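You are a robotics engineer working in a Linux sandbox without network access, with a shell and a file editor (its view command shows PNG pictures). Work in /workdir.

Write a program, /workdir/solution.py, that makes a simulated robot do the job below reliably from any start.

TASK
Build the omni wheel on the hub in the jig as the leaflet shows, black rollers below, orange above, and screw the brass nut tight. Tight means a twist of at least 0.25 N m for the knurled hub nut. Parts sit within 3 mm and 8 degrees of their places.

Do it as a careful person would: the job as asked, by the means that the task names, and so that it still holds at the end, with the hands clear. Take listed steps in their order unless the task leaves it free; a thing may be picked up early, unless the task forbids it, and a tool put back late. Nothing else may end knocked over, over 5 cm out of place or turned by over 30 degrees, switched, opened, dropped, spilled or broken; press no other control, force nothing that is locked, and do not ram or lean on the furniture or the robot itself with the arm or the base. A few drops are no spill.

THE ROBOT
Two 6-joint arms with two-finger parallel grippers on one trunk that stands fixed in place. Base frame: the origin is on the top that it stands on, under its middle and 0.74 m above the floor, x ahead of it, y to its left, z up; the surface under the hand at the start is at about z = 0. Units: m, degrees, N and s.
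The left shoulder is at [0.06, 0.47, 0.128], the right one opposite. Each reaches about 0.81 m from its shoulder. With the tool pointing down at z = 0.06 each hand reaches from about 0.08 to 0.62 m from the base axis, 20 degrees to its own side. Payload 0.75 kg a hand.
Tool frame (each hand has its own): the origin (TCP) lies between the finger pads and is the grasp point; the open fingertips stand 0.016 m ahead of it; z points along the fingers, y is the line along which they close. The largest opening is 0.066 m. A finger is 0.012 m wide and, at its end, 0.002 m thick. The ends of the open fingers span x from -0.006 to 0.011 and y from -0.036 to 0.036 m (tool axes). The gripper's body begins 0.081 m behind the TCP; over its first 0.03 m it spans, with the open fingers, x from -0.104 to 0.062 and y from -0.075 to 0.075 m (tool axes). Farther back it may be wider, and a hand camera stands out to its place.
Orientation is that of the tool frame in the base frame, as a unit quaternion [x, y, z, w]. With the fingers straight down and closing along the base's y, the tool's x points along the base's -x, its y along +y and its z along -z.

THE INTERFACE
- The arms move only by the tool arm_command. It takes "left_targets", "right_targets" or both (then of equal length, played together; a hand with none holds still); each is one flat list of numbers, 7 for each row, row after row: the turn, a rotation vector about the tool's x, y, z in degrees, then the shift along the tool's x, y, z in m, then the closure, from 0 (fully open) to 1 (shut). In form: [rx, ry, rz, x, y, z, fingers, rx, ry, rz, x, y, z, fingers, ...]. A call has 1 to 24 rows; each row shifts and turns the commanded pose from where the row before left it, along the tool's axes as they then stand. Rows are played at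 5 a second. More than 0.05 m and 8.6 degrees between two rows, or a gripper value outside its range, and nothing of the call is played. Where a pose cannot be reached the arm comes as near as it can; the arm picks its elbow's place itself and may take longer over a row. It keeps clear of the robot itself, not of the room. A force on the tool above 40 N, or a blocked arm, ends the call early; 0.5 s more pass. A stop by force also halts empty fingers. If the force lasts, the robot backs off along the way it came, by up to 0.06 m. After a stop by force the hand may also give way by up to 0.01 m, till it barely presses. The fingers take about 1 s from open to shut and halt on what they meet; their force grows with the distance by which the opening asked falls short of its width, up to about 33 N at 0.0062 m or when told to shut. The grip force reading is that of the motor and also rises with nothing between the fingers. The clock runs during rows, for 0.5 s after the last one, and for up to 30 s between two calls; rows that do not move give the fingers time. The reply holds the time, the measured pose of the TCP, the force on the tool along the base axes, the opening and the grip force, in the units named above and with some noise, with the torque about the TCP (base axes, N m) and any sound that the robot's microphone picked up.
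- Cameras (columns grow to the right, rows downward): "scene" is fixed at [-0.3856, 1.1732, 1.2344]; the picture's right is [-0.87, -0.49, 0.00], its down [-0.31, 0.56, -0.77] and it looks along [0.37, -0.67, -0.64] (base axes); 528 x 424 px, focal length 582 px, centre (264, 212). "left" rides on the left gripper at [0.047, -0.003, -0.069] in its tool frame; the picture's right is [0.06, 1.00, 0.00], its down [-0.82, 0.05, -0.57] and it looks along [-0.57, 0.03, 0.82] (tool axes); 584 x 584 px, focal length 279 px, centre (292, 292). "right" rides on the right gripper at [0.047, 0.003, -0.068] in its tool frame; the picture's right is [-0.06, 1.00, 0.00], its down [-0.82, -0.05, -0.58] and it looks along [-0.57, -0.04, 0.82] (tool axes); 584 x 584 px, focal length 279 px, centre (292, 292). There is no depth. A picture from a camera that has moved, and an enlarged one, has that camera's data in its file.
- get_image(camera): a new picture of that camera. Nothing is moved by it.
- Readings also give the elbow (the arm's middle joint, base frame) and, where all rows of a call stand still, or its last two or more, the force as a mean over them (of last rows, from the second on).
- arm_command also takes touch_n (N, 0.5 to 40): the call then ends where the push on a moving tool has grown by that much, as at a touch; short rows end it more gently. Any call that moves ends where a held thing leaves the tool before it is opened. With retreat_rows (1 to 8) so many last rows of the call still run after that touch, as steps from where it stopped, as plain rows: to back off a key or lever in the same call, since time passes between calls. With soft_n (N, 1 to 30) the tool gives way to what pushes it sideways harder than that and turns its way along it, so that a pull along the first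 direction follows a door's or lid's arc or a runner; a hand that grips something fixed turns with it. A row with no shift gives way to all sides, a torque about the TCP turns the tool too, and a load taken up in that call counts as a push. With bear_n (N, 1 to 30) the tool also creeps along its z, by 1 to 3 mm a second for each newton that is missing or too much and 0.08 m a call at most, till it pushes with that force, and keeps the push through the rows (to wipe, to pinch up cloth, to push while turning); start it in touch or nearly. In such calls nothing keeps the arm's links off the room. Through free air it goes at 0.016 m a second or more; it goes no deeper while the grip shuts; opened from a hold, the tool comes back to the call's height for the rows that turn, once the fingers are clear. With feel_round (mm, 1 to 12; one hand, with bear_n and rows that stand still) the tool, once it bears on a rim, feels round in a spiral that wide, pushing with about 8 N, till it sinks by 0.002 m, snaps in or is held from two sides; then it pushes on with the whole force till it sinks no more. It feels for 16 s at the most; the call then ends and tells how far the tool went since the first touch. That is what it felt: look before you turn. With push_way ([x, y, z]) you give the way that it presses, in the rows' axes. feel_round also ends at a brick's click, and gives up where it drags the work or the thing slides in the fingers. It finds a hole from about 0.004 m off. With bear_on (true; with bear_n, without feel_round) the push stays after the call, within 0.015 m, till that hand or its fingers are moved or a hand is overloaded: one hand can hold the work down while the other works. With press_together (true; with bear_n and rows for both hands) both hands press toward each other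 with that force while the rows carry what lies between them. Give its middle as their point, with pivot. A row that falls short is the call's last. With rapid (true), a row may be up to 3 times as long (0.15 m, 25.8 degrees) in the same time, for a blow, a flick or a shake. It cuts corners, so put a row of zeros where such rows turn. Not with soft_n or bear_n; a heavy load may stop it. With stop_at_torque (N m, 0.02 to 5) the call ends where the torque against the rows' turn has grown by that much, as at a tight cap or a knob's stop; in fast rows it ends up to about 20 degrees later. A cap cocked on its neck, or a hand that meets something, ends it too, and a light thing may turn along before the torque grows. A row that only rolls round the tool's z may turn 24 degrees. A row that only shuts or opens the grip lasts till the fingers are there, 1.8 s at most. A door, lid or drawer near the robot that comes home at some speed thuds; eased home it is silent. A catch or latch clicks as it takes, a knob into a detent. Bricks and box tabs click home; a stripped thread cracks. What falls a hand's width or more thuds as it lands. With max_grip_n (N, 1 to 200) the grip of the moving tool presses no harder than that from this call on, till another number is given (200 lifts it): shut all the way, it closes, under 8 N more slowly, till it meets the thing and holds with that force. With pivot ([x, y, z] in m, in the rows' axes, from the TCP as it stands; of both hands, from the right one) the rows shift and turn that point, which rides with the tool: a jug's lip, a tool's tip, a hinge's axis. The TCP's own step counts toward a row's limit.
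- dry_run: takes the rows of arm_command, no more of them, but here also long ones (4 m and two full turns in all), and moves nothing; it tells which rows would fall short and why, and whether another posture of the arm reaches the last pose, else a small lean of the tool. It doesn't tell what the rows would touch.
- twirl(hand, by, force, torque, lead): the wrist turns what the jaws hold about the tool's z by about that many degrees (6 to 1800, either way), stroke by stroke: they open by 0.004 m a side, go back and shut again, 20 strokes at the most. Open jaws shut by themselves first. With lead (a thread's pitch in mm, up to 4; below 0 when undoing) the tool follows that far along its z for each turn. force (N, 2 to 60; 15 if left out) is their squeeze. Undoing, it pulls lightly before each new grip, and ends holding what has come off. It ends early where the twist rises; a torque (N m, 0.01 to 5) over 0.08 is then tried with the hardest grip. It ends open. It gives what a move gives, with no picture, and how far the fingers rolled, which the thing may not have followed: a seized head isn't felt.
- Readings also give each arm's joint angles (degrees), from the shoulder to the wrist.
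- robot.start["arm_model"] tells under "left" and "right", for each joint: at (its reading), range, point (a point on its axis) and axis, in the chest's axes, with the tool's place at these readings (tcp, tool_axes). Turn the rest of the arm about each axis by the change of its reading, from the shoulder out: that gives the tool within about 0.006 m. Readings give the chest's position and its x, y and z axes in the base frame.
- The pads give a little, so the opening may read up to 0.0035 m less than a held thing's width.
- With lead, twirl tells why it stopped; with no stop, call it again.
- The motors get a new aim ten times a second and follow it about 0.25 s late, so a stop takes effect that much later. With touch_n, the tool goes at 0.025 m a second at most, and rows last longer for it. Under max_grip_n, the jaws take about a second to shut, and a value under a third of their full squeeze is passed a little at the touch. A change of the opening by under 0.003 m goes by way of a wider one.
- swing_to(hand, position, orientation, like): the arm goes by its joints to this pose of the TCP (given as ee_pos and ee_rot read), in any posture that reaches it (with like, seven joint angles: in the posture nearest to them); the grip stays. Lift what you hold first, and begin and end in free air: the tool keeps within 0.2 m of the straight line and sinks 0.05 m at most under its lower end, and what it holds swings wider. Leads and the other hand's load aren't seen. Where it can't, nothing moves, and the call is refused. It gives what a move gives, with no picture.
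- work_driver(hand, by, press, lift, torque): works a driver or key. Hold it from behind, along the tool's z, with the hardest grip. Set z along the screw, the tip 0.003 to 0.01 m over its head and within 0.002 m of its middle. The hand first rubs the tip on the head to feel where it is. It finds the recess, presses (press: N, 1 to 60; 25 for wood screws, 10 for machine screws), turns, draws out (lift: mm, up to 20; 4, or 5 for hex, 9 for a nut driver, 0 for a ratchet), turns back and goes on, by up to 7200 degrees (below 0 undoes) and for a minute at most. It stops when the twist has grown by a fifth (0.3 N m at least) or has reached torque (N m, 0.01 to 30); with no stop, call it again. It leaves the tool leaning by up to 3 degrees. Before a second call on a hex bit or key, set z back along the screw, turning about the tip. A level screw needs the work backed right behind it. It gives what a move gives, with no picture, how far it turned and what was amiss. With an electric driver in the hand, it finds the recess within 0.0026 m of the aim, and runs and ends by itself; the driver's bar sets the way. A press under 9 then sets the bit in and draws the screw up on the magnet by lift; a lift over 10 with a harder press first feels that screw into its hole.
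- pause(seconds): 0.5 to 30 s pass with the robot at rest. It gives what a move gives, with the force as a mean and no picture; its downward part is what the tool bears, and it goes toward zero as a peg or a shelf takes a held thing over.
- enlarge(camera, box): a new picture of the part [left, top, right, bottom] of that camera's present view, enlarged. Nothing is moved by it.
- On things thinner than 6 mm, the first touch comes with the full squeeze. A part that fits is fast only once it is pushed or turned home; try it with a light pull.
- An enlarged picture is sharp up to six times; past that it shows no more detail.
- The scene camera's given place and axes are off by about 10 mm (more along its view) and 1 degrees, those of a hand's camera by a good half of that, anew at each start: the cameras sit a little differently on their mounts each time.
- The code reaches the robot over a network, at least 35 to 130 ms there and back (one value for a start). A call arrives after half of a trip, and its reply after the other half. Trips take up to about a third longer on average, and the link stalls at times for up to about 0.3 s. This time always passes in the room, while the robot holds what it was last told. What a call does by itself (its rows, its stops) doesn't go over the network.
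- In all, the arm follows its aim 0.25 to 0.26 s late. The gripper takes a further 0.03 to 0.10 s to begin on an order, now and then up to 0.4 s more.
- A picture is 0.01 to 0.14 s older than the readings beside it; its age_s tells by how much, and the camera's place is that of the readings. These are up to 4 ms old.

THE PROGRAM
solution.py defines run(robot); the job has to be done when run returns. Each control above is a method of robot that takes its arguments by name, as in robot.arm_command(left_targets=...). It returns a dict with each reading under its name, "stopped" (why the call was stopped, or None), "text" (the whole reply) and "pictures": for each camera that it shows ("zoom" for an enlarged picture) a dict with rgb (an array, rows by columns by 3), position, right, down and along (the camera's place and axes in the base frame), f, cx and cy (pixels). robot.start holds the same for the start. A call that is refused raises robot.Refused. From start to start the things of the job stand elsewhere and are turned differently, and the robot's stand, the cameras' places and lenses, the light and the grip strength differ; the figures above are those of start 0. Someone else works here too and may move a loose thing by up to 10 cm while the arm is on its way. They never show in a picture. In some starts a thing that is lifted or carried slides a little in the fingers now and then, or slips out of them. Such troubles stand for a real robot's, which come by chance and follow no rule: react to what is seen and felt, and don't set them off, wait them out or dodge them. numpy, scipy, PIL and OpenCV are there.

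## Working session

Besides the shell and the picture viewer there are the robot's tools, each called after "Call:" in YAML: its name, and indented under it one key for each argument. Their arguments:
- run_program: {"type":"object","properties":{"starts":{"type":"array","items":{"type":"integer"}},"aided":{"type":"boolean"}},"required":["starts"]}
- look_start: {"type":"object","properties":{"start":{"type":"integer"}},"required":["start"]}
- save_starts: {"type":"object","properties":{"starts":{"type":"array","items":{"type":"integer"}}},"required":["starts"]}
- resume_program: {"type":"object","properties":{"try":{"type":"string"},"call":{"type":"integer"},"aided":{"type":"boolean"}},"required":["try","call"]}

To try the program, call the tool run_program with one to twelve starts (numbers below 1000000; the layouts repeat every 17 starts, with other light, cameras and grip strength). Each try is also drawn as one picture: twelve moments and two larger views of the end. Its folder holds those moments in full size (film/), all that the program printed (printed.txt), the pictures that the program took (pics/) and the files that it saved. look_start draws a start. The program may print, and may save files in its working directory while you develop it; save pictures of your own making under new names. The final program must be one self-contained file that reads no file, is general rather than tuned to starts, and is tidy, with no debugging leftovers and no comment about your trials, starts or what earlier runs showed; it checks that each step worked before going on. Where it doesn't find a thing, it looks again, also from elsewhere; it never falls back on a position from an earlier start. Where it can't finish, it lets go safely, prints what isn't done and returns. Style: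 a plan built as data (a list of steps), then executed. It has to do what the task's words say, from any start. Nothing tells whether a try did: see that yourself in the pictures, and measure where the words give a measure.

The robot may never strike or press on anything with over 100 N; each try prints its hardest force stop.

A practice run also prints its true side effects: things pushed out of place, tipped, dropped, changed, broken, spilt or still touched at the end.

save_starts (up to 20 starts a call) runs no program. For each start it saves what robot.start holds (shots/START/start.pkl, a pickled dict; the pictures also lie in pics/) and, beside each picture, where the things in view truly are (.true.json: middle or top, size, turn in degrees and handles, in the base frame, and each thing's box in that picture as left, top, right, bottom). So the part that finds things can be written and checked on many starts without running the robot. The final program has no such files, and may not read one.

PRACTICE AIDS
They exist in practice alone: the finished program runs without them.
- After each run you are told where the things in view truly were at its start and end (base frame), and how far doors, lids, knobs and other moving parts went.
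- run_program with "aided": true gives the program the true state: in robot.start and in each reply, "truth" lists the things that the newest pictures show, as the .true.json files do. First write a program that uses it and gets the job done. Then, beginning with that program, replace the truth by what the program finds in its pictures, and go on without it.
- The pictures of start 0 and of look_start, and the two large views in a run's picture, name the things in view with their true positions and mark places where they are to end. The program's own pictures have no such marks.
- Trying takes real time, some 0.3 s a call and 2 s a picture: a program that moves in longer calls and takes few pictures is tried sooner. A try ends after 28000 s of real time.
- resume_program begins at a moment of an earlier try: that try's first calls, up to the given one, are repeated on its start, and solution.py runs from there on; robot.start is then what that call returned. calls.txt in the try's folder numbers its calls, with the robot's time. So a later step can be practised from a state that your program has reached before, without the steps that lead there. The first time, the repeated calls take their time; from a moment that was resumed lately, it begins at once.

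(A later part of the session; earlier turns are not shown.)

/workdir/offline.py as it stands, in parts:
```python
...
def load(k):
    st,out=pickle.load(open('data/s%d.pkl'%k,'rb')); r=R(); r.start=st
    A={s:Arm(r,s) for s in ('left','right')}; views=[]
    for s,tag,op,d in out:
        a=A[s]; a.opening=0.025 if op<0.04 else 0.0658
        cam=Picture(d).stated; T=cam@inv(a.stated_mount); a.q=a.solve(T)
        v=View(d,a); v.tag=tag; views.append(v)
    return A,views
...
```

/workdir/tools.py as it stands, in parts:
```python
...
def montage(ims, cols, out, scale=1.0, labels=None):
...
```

```bash
cd /workdir && cat src/c_vision.py src/d_parts.py src/e_kin.py
```

```text
# ---------------------------------------------------------------- pictures and edge fitting

class Picture:
    """A camera picture. Poses fitted in it are in the camera's frame (right, down, along)."""

    def __init__(self, data):
        self.rgb = np.asarray(data["rgb"])
        self.f, self.centre = float(data["f"]), np.array([data["cx"], data["cy"]], float) - 0.5
        self.size = np.array(self.rgb.shape[1::-1])
        axes = np.column_stack([data["right"], data["down"], data["along"]])
        self.stated = pose(Rotation.from_matrix(axes).as_matrix(), data["position"])
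        self.tone = np.sqrt(cv2.GaussianBlur(self.rgb.astype(np.float32), (0, 0), 0.8) + 6.0)
        self.blind = np.zeros(self.rgb.shape[:2], bool)
        self._slopes = {}

    def pixels(self, points):
        return points[..., :2] / np.maximum(points[..., 2:], 1e-3) * self.f + self.centre

    def rays(self, pixels):
        flat = (np.asarray(pixels, float) - self.centre) / self.f
        return np.concatenate([flat, np.ones(flat.shape[:-1] + (1,))], -1)

    def shows(self, pixels, border=3):
        inside = ((pixels >= border) & (pixels <= self.size - 1 - border)).all(-1)
        cell = np.clip(np.rint(pixels).astype(int), 0, self.size - 1)
        return inside & ~self.blind[cell[..., 1], cell[..., 0]]

    def read(self, image, pixels):
        pixels = pixels.astype(np.float32)
        return cv2.remap(image, pixels[..., 0], pixels[..., 1], cv2.INTER_LINEAR, borderMode=cv2.BORDER_REPLICATE)

    def slopes(self, blur):
        """Edge strength, capped and blurred, for each of eight edge directions."""
        if blur not in self._slopes:
            gx, gy = (cv2.Sobel(self.tone, cv2.CV_32F, *d, scale=0.125) for d in ((1, 0), (0, 1)))
            xx, yy, xy = (gx * gx).sum(2), (gy * gy).sum(2), (gx * gy).sum(2)
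            power = np.sqrt(xx + yy)
            level = np.where(self.blind, 0, power ** 2 / (power ** 2 + 0.2 ** 2)).astype(np.float32)
            way = np.arctan2(2 * xy, xx - yy)
            layers = [level * np.maximum(np.cos(way - k * np.pi / 4), 0) ** 2 for k in range(8)]
            self._slopes[blur] = np.stack([cv2.GaussianBlur(v - 0.25 * level, (0, 0), blur) for v in layers])
        return self._slopes[blur]


def visible_edges(pic, shape, T, covers=(), most=900):
    """Edge points of a shape that the picture shows: own frame, pixels, and pixel normals."""
    eye = inv(T)[:3, 3]
    points, ways = shape.edges(eye)
    points, ways = points[::len(points) // most + 1], ways[::len(points) // most + 1]
    seen = apply(T, points)
    pixels = pic.pixels(seen)
    keep = pic.shows(pixels) & (seen[:, 2] > 0.02)
    keep[keep] = ~shape.hides(points[keep], eye)
    for cover, place in covers:
        keep[keep] = ~cover.hides(apply(inv(place), seen[keep]), inv(place)[:3, 3])
    run = unit(pic.pixels(apply(T, points + 1e-4 * ways)) - pixels)[keep]
    return points[keep], pixels[keep], np.column_stack([-run[:, 1], run[:, 0]])


def edge_offsets(pic, pixels, normals, reach):
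    """Edges met along each normal: their offsets (px) and strengths, the strongest five."""
    steps = np.arange(-int(reach) - 2, int(reach) + 3, dtype=float)
    line = pixels[:, None] + steps[None, :, None] * normals[:, None]
    side = normals[:, None, ::-1] * (1, -1)
    tone = sum(pic.read(pic.tone, line + k * side) for k in (-1.5, 0.0, 1.5)) / 3
    slope = np.linalg.norm(tone[:, 2:] - tone[:, :-2], axis=2) / 2
    before, here, after = slope[:, :-2], slope[:, 1:-1], slope[:, 2:]
    peak = (here > before) & (here >= after) & pic.shows(line[:, 2:-2], 1)
    offset = steps[2:-2] + np.clip(0.5 * (before - after) / np.minimum(before - 2 * here + after, -1e-6), -0.5, 0.5)
    strength = np.where(peak & (here > 0.06), here ** 2 / (here ** 2 + 0.22 ** 2), 0.0)
    best = np.argsort(-strength, axis=1)[:, :5]
    return np.take_along_axis(offset, best, 1), np.take_along_axis(strength, best, 1)


class Fit:
    def __init__(self, T, score=0.0, count=0, info=None):
        self.T, self.score, self.count = T, score, count
        self.info = np.zeros((6, 6)) if info is None else info


def slide(pic, shape, T, reach, covers=()):
    """Move a shape across the picture, by up to `reach` metres, to where its edges match best."""
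    points, pixels, normals = visible_edges(pic, shape, T, covers, 200)
    if len(points) < 8:
        return Fit(T)
    middle = apply(T, points.mean(0))
    radius = reach * pic.f / middle[2]
    step = max(1, int(radius / 14))
    layers = pic.slopes(max(1.5, float(step)))
    way = np.rint(np.arctan2(normals[:, 1], normals[:, 0]) / np.pi * 8).astype(int) % 8
    grid = np.arange(-int(radius / step + 1), int(radius / step + 1) + 1) * step
    cell = np.rint(pixels).astype(int)
    cols = np.clip(cell[:, :1] + grid, 0, pic.size[0] - 1)
    rows = np.clip(cell[:, 1:] + grid, 0, pic.size[1] - 1)
    match = layers[way[:, None, None], rows[:, :, None], cols[:, None, :]].mean(0)
    match *= 1 - 0.15 * (grid[:, None] ** 2 + grid[None] ** 2) / grid[-1] ** 2
    row, col = np.unravel_index(match.argmax(), match.shape)
    move = np.array([grid[col], grid[row], 0.0]) * middle[2] / pic.f
    return Fit(pose(T[:3, :3], T[:3, 3] + move), float(match.max()), len(points))


def refine(pic, shape, T, sigma, reach=2.5 * MM, covers=(), prior=None):
    """Fit a shape's edges to the picture's, held to the prior pose by `sigma` (own frame)."""
    prior = T if prior is None else prior
    stiff = np.diag(1 / np.asarray(sigma) ** 2)
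    fit = Fit(T)
    for shrink in (1.0, 0.6, 0.35, 0.2, 0.0, 0.0):
        points, pixels, normals = visible_edges(pic, shape, T, covers, 300 if shrink else 900)
        if len(points) < 8:
            return Fit(T)
        scale = pic.f / np.median(apply(T, points)[:, 2])
        fine = max(0.9, 0.25 * MM * scale)
        width = max(fine, shrink * reach * scale)
        offsets, strength = edge_offsets(pic, pixels, normals, 2.5 * width)
        for _ in range(3):
            seen = apply(T, points)
            miss = offsets - np.einsum("ij,ij->i", pic.pixels(seen) - pixels, normals)[:, None]
            like = strength * np.exp(-0.5 * (miss / width) ** 2)
            pick = like.argmax(1)[:, None]
            miss, weight = np.take_along_axis(miss, pick, 1)[:, 0], like.max(1)
            pull = np.column_stack([normals, -np.einsum("ij,ij->i", normals, seen[:, :2] / seen[:, 2:])])
            pull = (pull * pic.f / seen[:, 2:]) @ T[:3, :3]
            jac = np.hstack([pull, np.cross(points, pull)])
            info = (jac.T * weight) @ jac / (4 * width ** 2)
            push = jac.T @ (weight * miss) / (4 * width ** 2) + stiff @ untwist(inv(T) @ prior)
            T = T @ twist(np.linalg.solve(info + stiff, push))
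        fit = Fit(T, float(weight.mean()), len(points), info)
    return fit


# ---------------------------------------------------------------- models of the parts

ROLLER_RADIUS, NUT_HEIGHT = 12.7 * MM, 14 * MM
SLOT_DEPTH = 5.5 * MM
FLANGE_TOP, HEX_TOP, STUD_TOP = 34.6 * MM, 89 * MM, 104.9 * MM
PAD = np.array([3.5, 0.0, 0.0]) * MM


def millimetres(values):
    return np.array(values, float) * MM


def plate_layer(first_pocket, slotted, low, high):
    outline = star(first_pocket, [(34, 11), (48, 19 if slotted else 20)], slotted)
    return Prism(outline, low * MM, high * MM, hexagon(13.3 * MM))


def roller_shape():
    """A barrel with a pin through it, along x."""
    along = np.linspace(-18, 18, 13)
    barrel = millimetres(np.column_stack([along, 12.7 - 2.45 * (along / 18) ** 2]))
    parts = [Lathe(barrel, barrel[[0, -1]])]
    parts += [Lathe(millimetres([(a, 1.9), (b, 1.9)]), millimetres([(end, 1.9)]))
              for a, b, end in ((18, 25, 25), (-25, -18, -25))]
    return Group([(part, spin(EY, 90)) for part in parts])


def jig_shape():
    """The jig with the hub in it; x is along its foot plate and square to two flats of the hub."""
    foot = millimetres([(59.4, 34.6), (-59.4, 34.6), (-59.4, -34.6), (59.4, -34.6)])
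    corners = hexagon(13.05 * MM)
    return Group([Prism(foot, 0.0, 5.6 * MM, step=3 * MM),
                  Lathe(millimetres([(5.6, 30), (30.5, 30)]), millimetres([(30.5, 30)])),
                  Lathe(millimetres([(30.5, 25.1), (34.6, 25.1)]), millimetres([(34.6, 25.1)])),
                  Prism(corners, FLANGE_TOP, 86.75 * MM, step=2 * MM),
                  Prism(hexagon(11 * MM), 86.75 * MM, HEX_TOP, step=2 * MM),
                  Wire([[(*c, FLANGE_TOP), (*c, 86.75 * MM)] for c in corners], 3 * MM),
                  Lathe(millimetres([(89, 9.93), (102.9, 9.93), (104.9, 7.95)]),
                        millimetres([(102.9, 9.93), (104.9, 7.95)]))])


def finger_edges(opening):
    """The outline of both fingertips as the hand's camera sees it, in the tool frame."""
    lines = millimetres([[(8.8, 1.4, 15.5), (14.3, 13.6, -12)], [(8.8, 0, 15.5), (8.8, 1.4, 15.5)],
                         [(8.8, 0, 15.5), (-1.2, 0, 15.5)], [(-1.2, 0, 15.5), (-17.6, 4.6, -30)]])
    lines += EY * opening / 2
    return Wire(np.vstack([lines, lines * (1, -1, 1)]), 0.8 * MM)


def finger_corners(opening):
    """Corner points of each finger, in the tool frame."""
    one = millimetres([(8.8, 0, 15.5), (8.8, 1.4, 15.5), (-1.2, 0, 15.5), (14.3, 13.6, -12), (-17.6, 4.6, -30),
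                       (-25, 8, -45), (21, 8, -45), (21, 25, -33), (-25, 25, -33), (21, 65, -55), (-25, 65, -55)])
    one += EY * opening / 2
    return one, one * (1, -1, 1)


SHAPES = {
    "jig": jig_shape(),
    "blue": Group([plate_layer(0, True, 0, 12)]),
    "white": Group([plate_layer(0, False, 0, 12), plate_layer(30, True, 12, 30)]),
    "green": Group([plate_layer(30, False, 0, 12)]),
    "black": roller_shape(),
    "orange": roller_shape(),
    "nut": Lathe(millimetres([(0, 20.7), (13, 20.7), (14, 20.1)]),
                 millimetres([(0, 20.7), (14, 20.1), (14, 10.4)]), bore=10.4 * MM),
}


# ---------------------------------------------------------------- the arms

class Chain:
    """Kinematics of one arm, from the model that the robot gives."""

    def __init__(self, model, chest):
        self.used = [k for k, (low, high) in enumerate(model["range"]) if high > low]
        self.zero = np.radians(np.array(model["at"])[self.used])
        self.limits = np.radians(np.array(model["range"])[self.used])
        self.points = apply(chest, np.array(model["point"])[self.used])
        self.axes = unit(np.array(model["axis"])[self.used]) @ chest[:3, :3].T
        tool = Rotation.from_matrix(np.array(model["tool_axes"]).T).as_matrix()
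        self.tool = chest @ pose(tool, model["tcp"])
        self.shoulder = self.points[1]

    def forward(self, q):
        """Tool pose, and each joint's point and axis."""
        rot, pos = np.eye(3), np.zeros(3)
        points, axes = np.empty((6, 3)), np.empty((6, 3))
        for k in range(6):
            points[k], axes[k] = rot @ self.points[k] + pos, rot @ self.axes[k]
            rot = rot @ cv2.Rodrigues(self.axes[k] * (q[k] - self.zero[k]))[0]
            pos = points[k] - rot @ self.points[k]
        return pose(rot, pos) @ self.tool, points, axes

    def jacobian(self, q):
        T, points, axes = self.forward(q)
        return T, np.vstack([np.cross(axes, T[:3, 3] - points).T, axes.T])

    def inverse(self, target, q):
        """Joint angles near `q` that give the pose, or None. Joint limits are not applied."""
        q = np.array(q, float)
        for _ in range(40):
            T, jac = self.jacobian(q)
            miss = np.concatenate([target[:3, 3] - T[:3, 3], cv2.Rodrigues(target[:3, :3] @ T[:3, :3].T)[0][:, 0]])
            if norm(miss) < 1e-6:
                return q
            step = np.linalg.solve(jac.T @ jac + 1e-6 * np.eye(6), jac.T @ miss)
            q += step * min(1.0, 0.5 / np.abs(step).max())
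            q[2] = max(q[2], 0.02)
        return None

    def slack(self, q):
        """Degrees from the nearest joint limit."""
        if q is None:
            return -90.0
        return float(np.degrees(np.minimum(q - self.limits[:, 0], self.limits[:, 1] - q).min()))
```

```bash
cd /workdir && cat src/f_arm.py src/g_sight.py
```

```text
class Trouble(Exception):
    """A step did not work as planned."""


FULL_OPENING = 66 * MM
DOWN = np.diag([-1.0, 1.0, -1.0])

# Degrees by which a joint's aim has to lead the joint while it turns forward (first row) or backward:
# a fixed part, and a part for each metre of lever that the hand's weight has about the joint.
LEAD_FIXED = np.array([[0.17, 0.26, -0.18, 0.15, 0.3, 0.25], [-0.17, 0.25, -0.85, -0.15, -0.25, -0.25]])
LEAD_BY_LEVER = np.array([[0, 1.1, 0, 0, 3.3, 0], [0, 4.4, 0, 0, 2.0, 0]])


class Arm:
    """One arm. Poses are true poses of the tool: the readings, corrected by the calibration."""

    def __init__(self, robot, side):
        start = robot.start
        self.robot, self.side = robot, side
        self.sign = 1 if side == "left" else -1
        self.chain = Chain(start["arm_model"][side], pose(np.array(start["chest axes"]).T, start["chest position"]))
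        self.offsets = np.zeros(6)
        self.take(start)
        self.stated_mount = inv(self.read) @ Picture(start["pictures"][side]).stated
        self.mount = self.stated_mount.copy()
        self.closure = 0.0
        self.aim, self.aim_known = self.q.copy(), False

    def take(self, reply):
        """Keep the readings of a reply."""
        side = self.side
        self.read = pose(Rotation.from_quat(reply[side + "_ee_rot"]).as_matrix(), reply[side + "_ee_pos"])
        listed = np.radians(np.array(reply[side + "_joint angles"])[self.chain.used])
        solved = self.chain.inverse(self.read, listed)
        self.q = listed if solved is None else solved
        self.opening = float(reply[side + "_opening"])
        self.reply = reply
        return reply

    def at(self, q):
        return self.chain.forward(q + self.offsets)[0]

    @property
    def tool(self):
        return self.at(self.q)

    def facing(self, point):
        """Heading from the shoulder to a point."""
        return heading(np.asarray(point)[:2] - self.chain.shoulder[:2])

    def distance(self, point):
        return norm(np.asarray(point)[:2] - self.chain.shoulder[:2])

    def outward(self, azimuth, radius, z, lean=0.0, roll=0.0):
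        """A pose given about the shoulder, with the fingers leaning outward."""
        around = turn(EZ, azimuth)
        place = around @ [radius, 0, z] + self.chain.shoulder * (1, 1, 0)
        return pose(around @ turn(EY, -lean) @ turn(EZ, roll) @ DOWN, place)

    def solve(self, T, near=None):
        """Joint readings that put the tool at a pose, or None."""
        if near is None:
            azimuth = self.facing(T[:3, 3])
            roll = heading(-T[:3, 0]) - azimuth
            near = np.radians([-self.sign * azimuth, 10, 80, 0, 80, self.sign * wrap(roll)])
        q = self.chain.inverse(T, near + self.offsets)
        return None if q is None else q - self.offsets

    def leads(self, q):
        return np.radians(LEAD_FIXED + LEAD_BY_LEVER * self.chain.jacobian(q)[1][2])

    def resting(self, q):
        """The aim under which the joints stay at `q` with their friction unloaded."""
        return q + self.leads(q).mean(0)

    def swing(self, q):
        """Go to joint angles through free air; afterwards the commanded pose is known exactly."""
        forward, backward = self.leads(q)
        share = np.clip(0.5 + np.degrees(q - self.q), 0, 1)
        aim = q + share * forward + (1 - share) * backward
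        T = self.chain.forward(aim)[0]
        like = np.zeros(7)
        like[self.chain.used] = np.degrees(aim)
        try:
            self.take(self.robot.swing_to(hand=self.side, position=T[:3, 3].tolist(), like=like.tolist(),
                                          orientation=Rotation.from_matrix(T[:3, :3]).as_quat().tolist()))
        except self.robot.Refused as refusal:
            raise Trouble("the %s arm may not swing there: %s" % (self.side, refusal)) from None
        self.aim, self.aim_known = aim, True
        self.check_stop()

    def check_stop(self):
        if self.reply["stopped"]:
            self.aim, self.aim_known = self.q.copy(), False
            raise Trouble("the %s arm was stopped: %s" % (self.side, self.reply["stopped"]))

    def play(self, aims, **options):
        """Send joint aims as rows."""
        rows, last = [], self.chain.forward(self.aim)[0]
        for aim in aims:
            step = untwist(inv(last) @ self.chain.forward(aim)[0])
            count = int(max(norm(step[:3]) / 0.04, np.degrees(norm(step[3:])) / 7.5)) + 1
            for part in np.arange(1, count + 1) / count:
                T = self.chain.forward(self.aim + part * (aim - self.aim))[0]
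                step = untwist(inv(last) @ T)
                rows.append([*np.degrees(step[3:]), *step[:3], self.closure])
                last = T
            self.aim = np.array(aim)
        for chunk in np.array_split(np.array(rows), (len(rows) + 23) // 24):
            self.take(self.robot.arm_command(**{self.side + "_targets": chunk.ravel().tolist()}, **options))
            self.check_stop()

    def follow(self, path, extra=0.0):
        """Run along joint angles, each aim set ahead by the joint's friction, and come to rest at the end."""
        mark, way, aims = self.q.copy(), np.zeros(6), []
        for q, ahead in zip(path, path[1:] + path[-1:]):
            moving = np.abs(ahead - mark) > np.radians(0.04)
            way = np.where(moving, np.sign(ahead - mark), way)
            mark = np.where(moving, q, mark)
            forward, backward = self.leads(q)
            aims.append(mark + (forward + backward) / 2 + way * ((forward - backward) / 2 + extra))
        self.play(aims + aims[-1:] + [aims[-1] - way * (0.75 * (forward - backward) / 2 + extra)])

    def straight(self, T, step):
        """Joint angles along the straight line to a pose."""
        start = self.tool
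        whole = untwist(inv(start) @ T)
        count = int(max(norm(whole[:3]) / step, np.degrees(norm(whole[3:])) / 4)) + 1
        path, q = [], self.q
        for part in np.arange(1, count + 1) / count:
            q = self.solve(start @ twist(part * whole), q)
            if self.chain.slack(q) < 1:
                raise Trouble("the %s arm cannot reach the pose" % self.side)
            path.append(q)
        return path

    def move(self, T, step=6 * MM):
        self.follow(self.straight(T, step))

    def grip(self, opening):
        self.closure = float(np.clip(1 - opening / FULL_OPENING, 0, 1))
        self.play([self.aim] * 2)


# ---------------------------------------------------------------- finding things

CELL = 3 * MM
TABLE_X, TABLE_Y = np.arange(-0.12, 0.75, CELL), np.arange(-0.75, 0.75, CELL)
TABLE = np.stack(np.meshgrid(TABLE_X, TABLE_Y, indexing="ij"), -1)
ROLLERS, PLATES = ("black", "orange"), ("blue", "white", "green")


@dataclass
class Looks:
    """How to find one kind of thing: where its colour shows, how big it is, and which turns to try."""
    height: float
    radius: float
    fill: float
    rest: float
    period: float
    turns: int
    score: float


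LOOKS = {
    "jig": Looks(10 * MM, 40 * MM, 0.45, 0.0, 180, 18, 0.55),
    "blue": Looks(10 * MM, 70 * MM, 0.3, 0.0, 60, 8, 0.55),
    "white": Looks(20 * MM, 70 * MM, 0.35, 0.0, 60, 8, 0.5),
    "green": Looks(10 * MM, 70 * MM, 0.3, 0.0, 60, 8, 0.55),
    "black": Looks(15 * MM, 12 * MM, 0.4, ROLLER_RADIUS, 180, 10, 0.55),
    "orange": Looks(15 * MM, 12 * MM, 0.4, ROLLER_RADIUS, 180, 10, 0.55),
    "nut": Looks(10 * MM, 20 * MM, 0.15, 0.0, 360, 1, 0.55),
}


def table_colour(samples):
    """The table's colour among log colours: the coolest large patch that is neither dark nor vivid."""
    light, warm, green = samples.mean(1), samples[:, 0] - samples[:, 2], samples @ (-0.5, 1, -0.5)
    dull = (light > np.percentile(light, 80) - 0.7) & (warm > -0.6) & (green < 0.2)
    if dull.sum() > 20:
        samples = samples[dull & (np.abs(warm - np.percentile(warm[dull], 15, method="nearest")) < 0.09)]
    return np.median(samples, 0)


class View(Picture):
    """A picture from a hand's camera, with the fingers masked out."""

    def __init__(self, data, arm):
        super().__init__(data)
        self.arm = arm
        self.q = arm.chain.inverse(self.stated @ inv(arm.stated_mount), arm.q)
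        self.opening = arm.opening
        self._colours = None

    def mask_fingers(self):
        mask = np.zeros(self.blind.shape, np.uint8)
        for corners in finger_corners(self.opening):
            hull = cv2.convexHull(np.int32(self.pixels(apply(inv(self.arm.mount), corners))))
            cv2.fillConvexPoly(mask, hull, 1)
            cv2.polylines(mask, [hull], True, 1, int(2 * (2 + 0.006 * self.f)))
        self.blind = mask > 0
        return self

    @property
    def camera(self):
        return self.arm.chain.forward(self.q + self.arm.offsets)[0] @ self.arm.mount

    def local(self, T):
        return inv(self.camera) @ T

    def from_above(self, image, height):
        """An image laid on the table's grid at a height, and which cells the picture shows from near by."""
        seen = apply(inv(self.camera), np.dstack([TABLE, np.full(TABLE.shape[:2], height)]))
        pixels = np.clip(self.pixels(seen), -9, 9999)
        shown = self.shows(pixels) & (seen[..., 2] > 0.03) & (np.linalg.norm(seen, axis=2) < 0.52)
        return self.read(image.astype(np.float32), pixels), shown

    def colours(self):
        """Masks of each kind's colour, judged against the colour of the table."""
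        if self._colours is None:
            log = np.log(cv2.GaussianBlur(self.rgb.astype(np.float32), (0, 0), 1.0) + 8)
            laid, shown = self.from_above(log, 0.0)
            samples = laid[shown & (TABLE[..., 0] > 0.08) & (TABLE[..., 0] < 0.5) & (np.abs(TABLE[..., 1]) < 0.6)]
            samples = samples if len(samples) > 200 else log[~self.blind]
            r, g, b = np.moveaxis(log - table_colour(samples), 2, 0)
            light, warm, green = (r + g + b) / 3, r - b, g - (r + b) / 2
            plain = (warm < 0.5) & (np.abs(green) < 0.12)
            self._colours = {
                "table": (np.abs(warm) < 0.09) & (np.abs(green) < 0.05) & (light > -0.8),
                "wood": (warm > 0.5) & (r - g < 0.55) & (light > -0.6),
                "jig": plain & ((warm > 0.1) | (light < -0.7)),
                "blue": (warm < -0.25) & (green < 0.15),
                "white": plain & ((warm > 0.08) | (light > 0.3)) & (light > -0.7),
                "green": (green > 0.25) & (warm < 0.3),
                "black": plain & (warm > -0.05) & (light < -0.45),
                "orange": (warm > 0.7) & (r - g > 0.55),
                "nut": (warm > 0.4) & (r - g < 0.55) & (green > 0.06),
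            }
        return self._colours


def disc_sum(image, radius):
    size = 2 * int(round(radius / CELL)) + 1
    return cv2.filter2D(image.astype(np.float32), -1, cv2.getStructuringElement(cv2.MORPH_ELLIPSE, (size, size)))


def colour_spots(view, kind):
    """Places on the table where a patch of the kind's colour and size shows, the likeliest first."""
    looks = LOOKS[kind]
    colour, shown = view.from_above(view.colours()[kind], looks.height)
    near, far = looks.radius + 14 * MM, looks.radius + 26 * MM
    inner, area = disc_sum(colour * shown, looks.radius), disc_sum(shown, looks.radius)
    outer = disc_sum(colour * shown, far) - disc_sum(colour * shown, near)
    match = inner / max(area.max(), 1) - outer / np.maximum(disc_sum(shown, far) - disc_sum(shown, near), 1)
    spots = []
    while match.max() > looks.fill and len(spots) < 12:
        spots.append(TABLE[np.unravel_index(match.argmax(), match.shape)])
        match[np.linalg.norm(TABLE - spots[-1], axis=2) < 1.6 * looks.radius] = 0
    return spots


def fit_at(view, kind, spot, rough=False):
    """Fit a thing of a kind that lies near a spot on the table. `rough`: the arm isn't calibrated yet."""
    looks, shape = LOOKS[kind], SHAPES[kind]
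    guesses = []
    for scale in (0.92, 1.0, 1.08) if rough else (1.0,):
        for yaw in np.arange(looks.turns) * looks.period / looks.turns:
            T = view.local(pose(turn(EZ, yaw), (*spot, looks.rest)))
            guesses.append(slide(view, shape, pose(T[:3, :3], scale * T[:3, 3]), max(10 * MM, 0.5 * looks.radius)))
    guesses.sort(key=lambda guess: -guess.score)
    if rough:
        sigma = spread(20, 20, 20, 4, 4, 10)
    else:
        sigma = spread(8, 8, 5, 0.1, 12, 15) if kind in ROLLERS else spread(8, 8, 3, 1.5, 1.5, 8)
    fits = [refine(view, shape, guess.T, sigma, 3 * MM) for guess in guesses[:3 if looks.turns > 1 else 1]]
    return refine(view, shape, max(fits, key=lambda fit: fit.score).T, sigma, 1.5 * MM)


def in_view(view, kind, T):
    """The share of a thing's edges that lies in the picture and clear of the fingers."""
    seen = apply(T, SHAPES[kind].edges(inv(T)[:3, 3])[0])
    return float((view.shows(view.pixels(seen)) & (seen[:, 2] > 0.02)).mean())


def detect(view, kind, rough=False):
    """Good fits of a kind in a view, the best first."""
    fits = [fit_at(view, kind, spot, rough) for spot in colour_spots(view, kind)[:12 if kind in ROLLERS else 3 if kind == 'nut' else 2]]
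    kept = []
    for fit in sorted(fits, key=lambda fit: -fit.score):
        apart = all(norm(np.cross(unit(fit.T[:3, 3]), other.T[:3, 3])) > 12 * MM for other in kept)
        if apart and fit.score > LOOKS[kind].score and in_view(view, kind, fit.T) > 0.6:
            kept.append(fit)
    return kept


# ---------------------------------------------------------------- calibration

def fit_fingers(view, opening):
    """The tool's pose in the camera's frame, from the fingertips."""
    shape, prior, sigma = finger_edges(opening), inv(view.arm.stated_mount), spread(10, 10, 10, 0.7, 0.7, 0.7)
    guesses = [slide(view, shape, pose(prior[:3, :3], scale * prior[:3, 3]), 20 * MM)
               for scale in np.arange(0.72, 1.3, 0.035)]
    guesses.sort(key=lambda guess: -guess.score)
    fits = [refine(view, shape, guess.T, sigma, 2 * MM, prior=prior) for guess in guesses[:4]]
    return refine(view, shape, max(fits, key=lambda fit: fit.score).T, sigma, 1 * MM, prior=prior)


def upright(T, z=0.0):
    """A pose set level, at a height."""
    return pose(turn(EZ, heading(T[:3, 0])), (T[0, 3], T[1, 3], z))


def calibrate(arms, sightings, jig):
    """Joint offsets and camera mounts of the arms, and the jig's pose, from (view, kind, fit) sightings.

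    The fingers are fixed to the tool, the jig stands still, and plates lie flat on the table.
    """
    floors = [spread(0.2, 0.2, 0.5, 0.4, 0.4, 0.4) if kind == "fingers" else spread(0.3, 0.3, 0.5, 0.1, 0.1, 0.1) for _, kind, _ in sightings]
    parts = [[2, 3, 4] if kind in PLATES else list(range(6)) for _, kind, _ in sightings]
    weights = [np.linalg.cholesky(np.linalg.inv((np.linalg.inv(fit.info + np.eye(6)) + np.diag(floor**2))[np.ix_(part, part)])).T
               for (_, _, fit), part, floor in zip(sightings, parts, floors)]
    scales = np.concatenate([np.radians(np.full(6, 1.2)), spread(8, 8, 8, 0.6, 0.6, 0.6)])

    def settle(values):
        for arm, own in zip(arms, values[3:].reshape(-1, 12) * scales):
            arm.offsets, arm.mount = own[:6], arm.stated_mount @ twist(own[6:])
        return jig @ pose(turn(EZ, values[2]), (values[0] * 0.01, values[1] * 0.01, 0))

    def misses(values):
        hub, out = settle(values), [values[3:]]
        for (view, kind, fit), part, weight in zip(sightings, parts, weights):
            seen = (view.arm.mount if kind == "fingers" else view.camera) @ fit.T
            expected = np.eye(4) if kind == "fingers" else hub if kind == "jig" else upright(seen)
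            out.append(weight @ untwist(inv(seen) @ expected)[part])
        return np.concatenate(out)

    values = np.zeros(3 + 12 * len(arms))
    for loss, scale in (("soft_l1", 3.0), ("cauchy", 2.5)):
        values = least_squares(misses, values, loss=loss, f_scale=scale, max_nfev=40).x
    global MISS; MISS = misses(values)
    return settle(values)
```

```bash
cd /workdir && cat offline.py tools.py exp_survey.py build.sh; cat exp.py | head -80
```

```text
from tools import *
from lib import *
import lib,time,glob,os
class R: pass
def truth(k):
    out=[]
    for f in glob.glob('shots/%d/pics/*.true.json'%k):
        for t in json.load(open(f))['things']:
            if not any(o['name']==t['name'] and o['centre']==t['centre'] for o in out): out.append(t)
    return out
def load(k):
    st,out=pickle.load(open('data/s%d.pkl'%k,'rb')); r=R(); r.start=st
    A={s:Arm(r,s) for s in ('left','right')}; views=[]
    for s,tag,op,d in out:
        a=A[s]; a.opening=0.025 if op<0.04 else 0.0658
        cam=Picture(d).stated; T=cam@inv(a.stated_mount); a.q=a.solve(T)
        v=View(d,a); v.tag=tag; views.append(v)
    return A,views
def calib(k,say=print):
    A,views=load(k); S=[]; t=time.time()
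    for s,a in A.items():
        F=[(v,'fingers',fit_fingers(v,v.opening)) for v in views if v.arm is a and v.tag=='zoom']
        a.mount=inv(max(F,key=lambda f:f[2].score)[2].T); S+=[f for f in F if f[2].score>0.85]
        say(k,s,'fingers',[round(f[2].score,2) for f in F])
    W=[v.mask_fingers() for v in views if v.tag!='zoom']
    for i,v in enumerate(W):
        for kind in PLATES:
            for f in detect(v,kind,True)[:1]: S.append((v,kind,f))
    say('plates',time.time()-t)
    calibrate(list(A.values()),S,np.eye(4))
    say('calib',time.time()-t)
    for i,v in enumerate(W):
        for f in detect(v,'jig')[:1]: S.append((v,'jig',f))
    t1=time.time()-t
    J=[s for s in S if s[1]=='jig']; best=max(J,key=lambda s:s[2].score); H=upright(best[0].camera@best[2].T)
    for v,_,f in J:
        if (v.camera@f.T)[:3,0]@H[:3,0]<0:
            f.T=f.T@spin(EZ,180); D=np.diag([-1,-1,1,-1,-1,1]); f.info=D@f.info@D
    H=calibrate(list(A.values()),S,H)
    say('time',t1,time.time()-t-t1)
    return A,W,S,H
if __name__=='__main__':
    import sys
    for k in map(int,sys.argv[1:]):
        A,W,S,H=calib(k)
        print('hub',H[:3,3]*1000,heading(H[:3,0]))
        for a in A.values(): print(np.degrees(a.offsets),(a.mount-a.stated_mount)[:3,3]*1000)
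        for v,kind,f in S:
            if kind!='fingers':
                T=v.camera@f.T; print(v.arm.side,kind,'%.2f'%f.score,T[:3,3]*1000,'yaw %.2f tilt %.2f'%(heading(T[:3,0]),np.degrees(np.arccos(T[2,2]))))
import numpy as np, cv2, json, pickle
from PIL import Image, ImageDraw
def montage(ims, cols, out, scale=1.0, labels=None):
    ims=[np.array(Image.open(i).convert('RGB')) if isinstance(i,str) else i for i in ims]
    ims=[cv2.resize(i,None,fx=scale,fy=scale,interpolation=cv2.INTER_AREA if scale<1 else cv2.INTER_CUBIC) for i in ims]
    h=max(i.shape[0] for i in ims); w=max(i.shape[1] for i in ims)
    rows=(len(ims)+cols-1)//cols
    M=np.zeros((rows*h,cols*w,3),np.uint8)
    for k,i in enumerate(ims):
        if i.ndim==2: i=np.stack([i]*3,-1)
        i=np.ascontiguousarray(i)
        if labels: cv2.putText(i,str(labels[k]),(4,16),cv2.FONT_HERSHEY_SIMPLEX,0.55,(255,255,0),1,cv2.LINE_AA)
        M[k//cols*h:k//cols*h+i.shape[0],k%cols*w:k%cols*w+i.shape[1]]=i
    Image.fromarray(M).save(out)
def loadpic(path):
    p=json.load(open(path.replace('.png','.json'))); p={k:np.array(v) if isinstance(v,list) else v for k,v in p.items()}
    p['rgb']=np.array(Image.open(path).convert('RGB')); return p
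def camR(p): return np.array([p['right'],p['down'],p['along']]).T
def draw(pic,items,up=1):
    import lib
    im=cv2.resize(pic.rgb,None,fx=up,fy=up,interpolation=cv2.INTER_CUBIC)
    for k,it in enumerate(items):
        shape,T=it[:2]; cov=it[2] if len(it)>2 else ()
        _,px,_=lib.visible_edges(pic,shape,T,cov)
        for u in px: cv2.circle(im,tuple(np.int32(((u+0.5)*up-0.5)*16)),14,[(255,0,0),(0,255,0),(255,0,255),(0,255,255),(255,255,0)][k%5],-1,cv2.LINE_AA,4)
    return im
np.set_printoptions(precision=2,suppress=True,linewidth=200)
def runpics(d):
    "pictures of an exploration run with the readings at that time"
    import glob
    log=pickle.load(open(d+'/log.pkl','rb')); fs=sorted(f for f in glob.glob(d+'/pics/*.png') if not f.split('/')[-1].startswith('000'))
    out=[];last=None;k=0
    for n,a,r,p in log:
        if 'left_ee_pos' in r: last=r
        for c in p: out.append((fs[k],last,n,a)); k+=1
    return out
def acquire(pic,sh,T0,reach=0.03,scales=(0.92,0.96,1,1.04,1.08),sig=(20,20,20,5,5,5)):
    from lib import slide,refine,spread
    best=None
    for s in scales:
        T=T0.copy(); T[:3,3]*=s
        f=slide(pic,sh,T,reach); f=refine(pic,sh,f.T,spread(*sig),0.004)
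        if best is None or f.score>best.score: best=f
    return refine(pic,sh,best.T,spread(*sig),0.002)
def plot(series,w=1500,h=260,grid=None):
    im=np.full((h,w,3),255,np.uint8); lo=min(np.min(s) for s in series); hi=max(np.max(s) for s in series); n=max(len(s) for s in series)
    Y=lambda v:(h-10-(v-lo)/(hi-lo+1e-9)*(h-20))
    if grid:
        for g in np.arange(np.ceil(lo/grid),hi/grid): cv2.line(im,(0,int(Y(g*grid))),(w,int(Y(g*grid))),(215,215,215)); cv2.putText(im,'%.2f'%(g*grid),(0,int(Y(g*grid))),0,0.4,(0,0,0))
    for s,c in zip(series,[(0,0,255),(255,0,0),(0,150,0),(200,0,200)]):
        P=np.int32(np.column_stack([40+np.arange(len(s))*(w-50)/n,Y(np.array(s))])); cv2.polylines(im,[P],False,c,1,cv2.LINE_AA)
        for p in P: cv2.circle(im,tuple(p),2,c,-1)
    return im
import pickle
def run(robot):
    A={s:Arm(robot,s) for s in ('left','right')}; out=[]
    for s,a in A.items(): a.swing(a.solve(a.outward(a.sign*5,0.22,0.24)))
    for s,a in A.items():
        for r,z,lean,azs in ((0.16,0.24,0,(0,-85)),(0.27,0.24,10,(-75,-10)),(0.40,0.24,15,(-8,-38,-72))):
            for az in azs:
                a.swing(a.solve(a.outward(a.sign*az,r,z,lean)))
                out.append((s,'wide',a.opening,robot.get_image(camera=s)['pictures'][s]))
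                if (r,az)==(0.27,-75):
                    for op in (0.025,0.066):
                        a.grip(op); out.append((s,'zoom',a.opening,robot.enlarge(camera=s,box=[142,140,442,440])['pictures']['zoom']))
        P=np.array([0.33,0.05,0.03]); az=a.facing(P); R=norm((P-a.chain.shoulder)[:2])
        for d,lean,roll in ((0.17,12,-80),(0.17,22,80),(0.2,32,0)):
            lean+=8*(s=='right')
            q=a.solve(a.outward(az,R-d*np.sin(np.radians(lean)),0.03+d*np.cos(np.radians(lean)),lean,roll))
            if a.chain.slack(q)<2: print('skip',s,roll); continue
            a.swing(q); out.append((s,'hub',a.opening,robot.get_image(camera=s)['pictures'][s]))
        a.swing(a.solve(a.outward(a.sign*5,0.22,0.24)))
    pickle.dump(({k:v for k,v in robot.start.items()},out),open('survey.pkl','wb'))
#!/bin/bash
cd /workdir; cat src/[a-z]_*.py > lib.py
import pickle
def run(robot):
    A={s:Arm(robot,s) for s in ('left','right')}
    for s,a in A.items(): a.swing(a.solve(a.outward(a.sign*5,0.22,0.24)))
    rng=np.random.default_rng(1); a=A['left']
    def err(T):
        R=turn(EZ,-10); return np.array([*(R@(a.tool[:3,3]-T[:3,3])*1000),*np.degrees(R@rotvec(a.tool[:3,:3]@T[:3,:3].T))])
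    T=a.outward(10,0.4,0.14,5,40); a.swing(a.solve(T)); a.move(T); print('e',err(T))
    T=a.outward(0,0.3,0.24,15,-60); a.move(T,0.03); a.move(T); print('big rows',err(T))
    E={}
    for k in range(16):
        T=a.outward(10+rng.uniform(-2,2),rng.uniform(0.42,0.55),0.08,rng.uniform(0,8),rng.uniform(-90,90))
        a.swing(a.solve(shift(0,0,0.05)@T)); a.move(T,0.012); L=[err(T)]
        for i in range(3):
            a.follow(a.straight(T,0.004),np.radians([0,0.05,0.1][k%3])); L.append(err(T))
        T2=shift(0,0,-0.02)@T; a.move(T2,0.005); L.append(err(T2)-L[-1]*(1,1,0,1,1,1)*0)
        print(k%3,*[np.round(l[:3],1) for l in L],np.round(L[-1][3:],2))
```

```bash
cd /workdir; ls shots shots/0 shots/0/pics; cat shots/0/pics/000_scene.true.json | head -c 2500; ls runs; ls runs/015*; 
```

```text
shots:
0
1
10
11
12
13
14
15
16
2
3
4
5
6
7
8
9

shots/0:
pics
start.pkl

shots/0/pics:
000_left.json
000_left.png
000_left.true.json
000_right.json
000_right.png
000_right.true.json
000_scene.json
000_scene.png
000_scene.true.json
{"time_s": 0.0, "things": [{"name": "slotted plate", "centre": [0.216, 0.035, 0.006], "size": [0.141, 0.147, 0.012], "yaw": 178.0, "tilt": 0, "foot_top_z": [0.0, 0.012], "box": [249, 221, 297, 256]}, {"name": "middle plate", "centre": [0.145, -0.148, 0.015], "size": [0.147, 0.147, 0.03], "yaw": -167.0, "tilt": 0, "foot_top_z": [0.0, 0.03], "box": [297, 192, 345, 229]}, {"name": "cover plate", "centre": [0.503, -0.209, 0.006], "size": [0.147, 0.141, 0.012], "yaw": 76.0, "tilt": 0, "foot_top_z": [0.0, 0.012], "box": [214, 156, 257, 181]}, {"name": "wheel roller", "centre": [0.395, 0.22, 0.013], "size": [0.05, 0.025, 0.025], "yaw": -65.0, "tilt": 0, "foot_top_z": [0.0, 0.025], "box": [183, 246, 193, 259]}, {"name": "wheel roller", "centre": [0.278, 0.254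, 0.013], "size": [0.05, 0.025, 0.025], "yaw": -179.0, "tilt": 0, "foot_top_z": [0.0, 0.025], "box": [207, 269, 223, 281]}, {"name": "wheel roller", "centre": [0.536, 0.38, 0.013], "size": [0.05, 0.025, 0.025], "yaw": 121.0, "tilt": 0, "foot_top_z": [0.0, 0.025], "box": [109, 261, 119, 276]}, {"name": "wheel roller", "centre": [0.451, 0.239, 0.013], "size": [0.05, 0.025, 0.025], "yaw": -84.0, "tilt": 0, "foot_top_z": [0.0, 0.025], "box": [162, 243, 175, 256]}, {"name": "wheel roller", "centre": [0.463, 0.391, 0.013], "size": [0.05, 0.025, 0.025], "yaw": -61.0, "tilt": 0, "foot_top_z": [0.0, 0.025], "box": [127, 273, 137, 288]}, {"name": "wheel roller", "centre": [0.424, 0.139, 0.013], "size": [0.05, 0.025, 0.025], "yaw": -125.0, "tilt": 0, "foot_top_z": [0.0, 0.025], "box": [188, 228, 204, 237]}, {"name": "wheel roller", "centre": [0.224, -0.432, 0.013], "size": [0.05, 0.025, 0.025], "yaw": 86.0, "tilt": 0, "foot_top_z": [0.0, 0.025], "box": [331, 154, 341, 163]}, {"name": "wheel roller", "centre": [0.458, -0.048, 0.013], "size": [0.05, 0.025, 0.025], "yaw": -33.0, "tilt": 0, "foot_top_z": [0.0, 0.025]}, {"name": "wheel roller", "centre": [0.373, -0.13, 0.013], "size": [0.05, 0.025, 0.025], "yaw": -138.0, "tilt": 0, "foot_top_z": [0.0, 0.025], "box": [252, 186, 263, 194]}, {"name": "wheel roller", "centre": [0.198, -0.298, 0.016], "size": [0.05, 0.025, 0.025], "yaw": 170.0, "tilt": 22, "foot_top_z": [-0.006, 0.038], "box": [320, 174, 332, 185]}, {"name": "wheel roller", "centre": [0.442, -0.356, 0.013], "size": [0.05, 0.025, 0.025], "yaw": 62.0, "tilt": 0, "foot_top_z": [0.0, 0.025], "box": [266, 146, 278, 155]}, {"name": "wheel roller", "centre": [0.102, -0.344, 0.013], "size": [0.05, 0.025, 0.025], "yaw": -4002_start1
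003_start0
004_start0
005_start0
006_start0
006_start17
007_start0
008_start0
009_start0
010_start0
010_start1
010_start2
010_start3
010_start4
010_start5
010_start6
010_start7
010_start8
011_start10
011_start11
011_start12
011_start13
011_start14
011_start15
011_start16
011_start9
012_start0
013_start0
014_start0
014_start5
015_start0
calls.txt
film
film.png
pics
printed.txt
solution.py
```

View /workdir/start0/pics/000_scene.png

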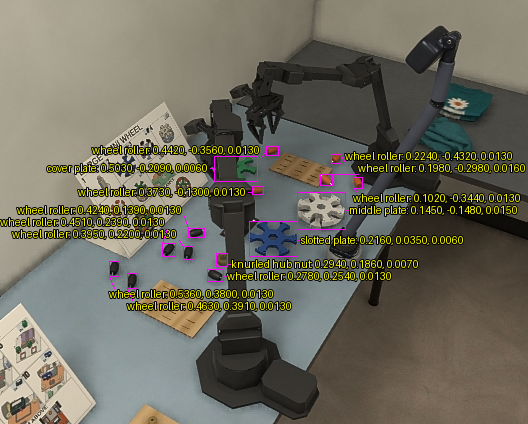

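```bash
cd /workdir && ./build.sh && python -c "
from offline import *
A,V=load(0)
montage([v.rgb for v in V if v.tag!='zoom'],5,'tmp/m1.png',0.6,labels=range(30))
"; ls pics tmp | head -80
```

```text
pics:

tmp:
a.txt
b.txt
c0.pkl
cal0.pkl
cal1.pkl
cal10.pkl
cal11.pkl
cal12.pkl
cal13.pkl
cal14.pkl
cal15.pkl
cal16.pkl
cal2.pkl
cal3.pkl
cal4.pkl
cal5.pkl
cal6.pkl
cal7.pkl
cal8.pkl
cal9.pkl
jv.pkl
kin0.pkl
kin17.pkl
m1.png
m2.png
```

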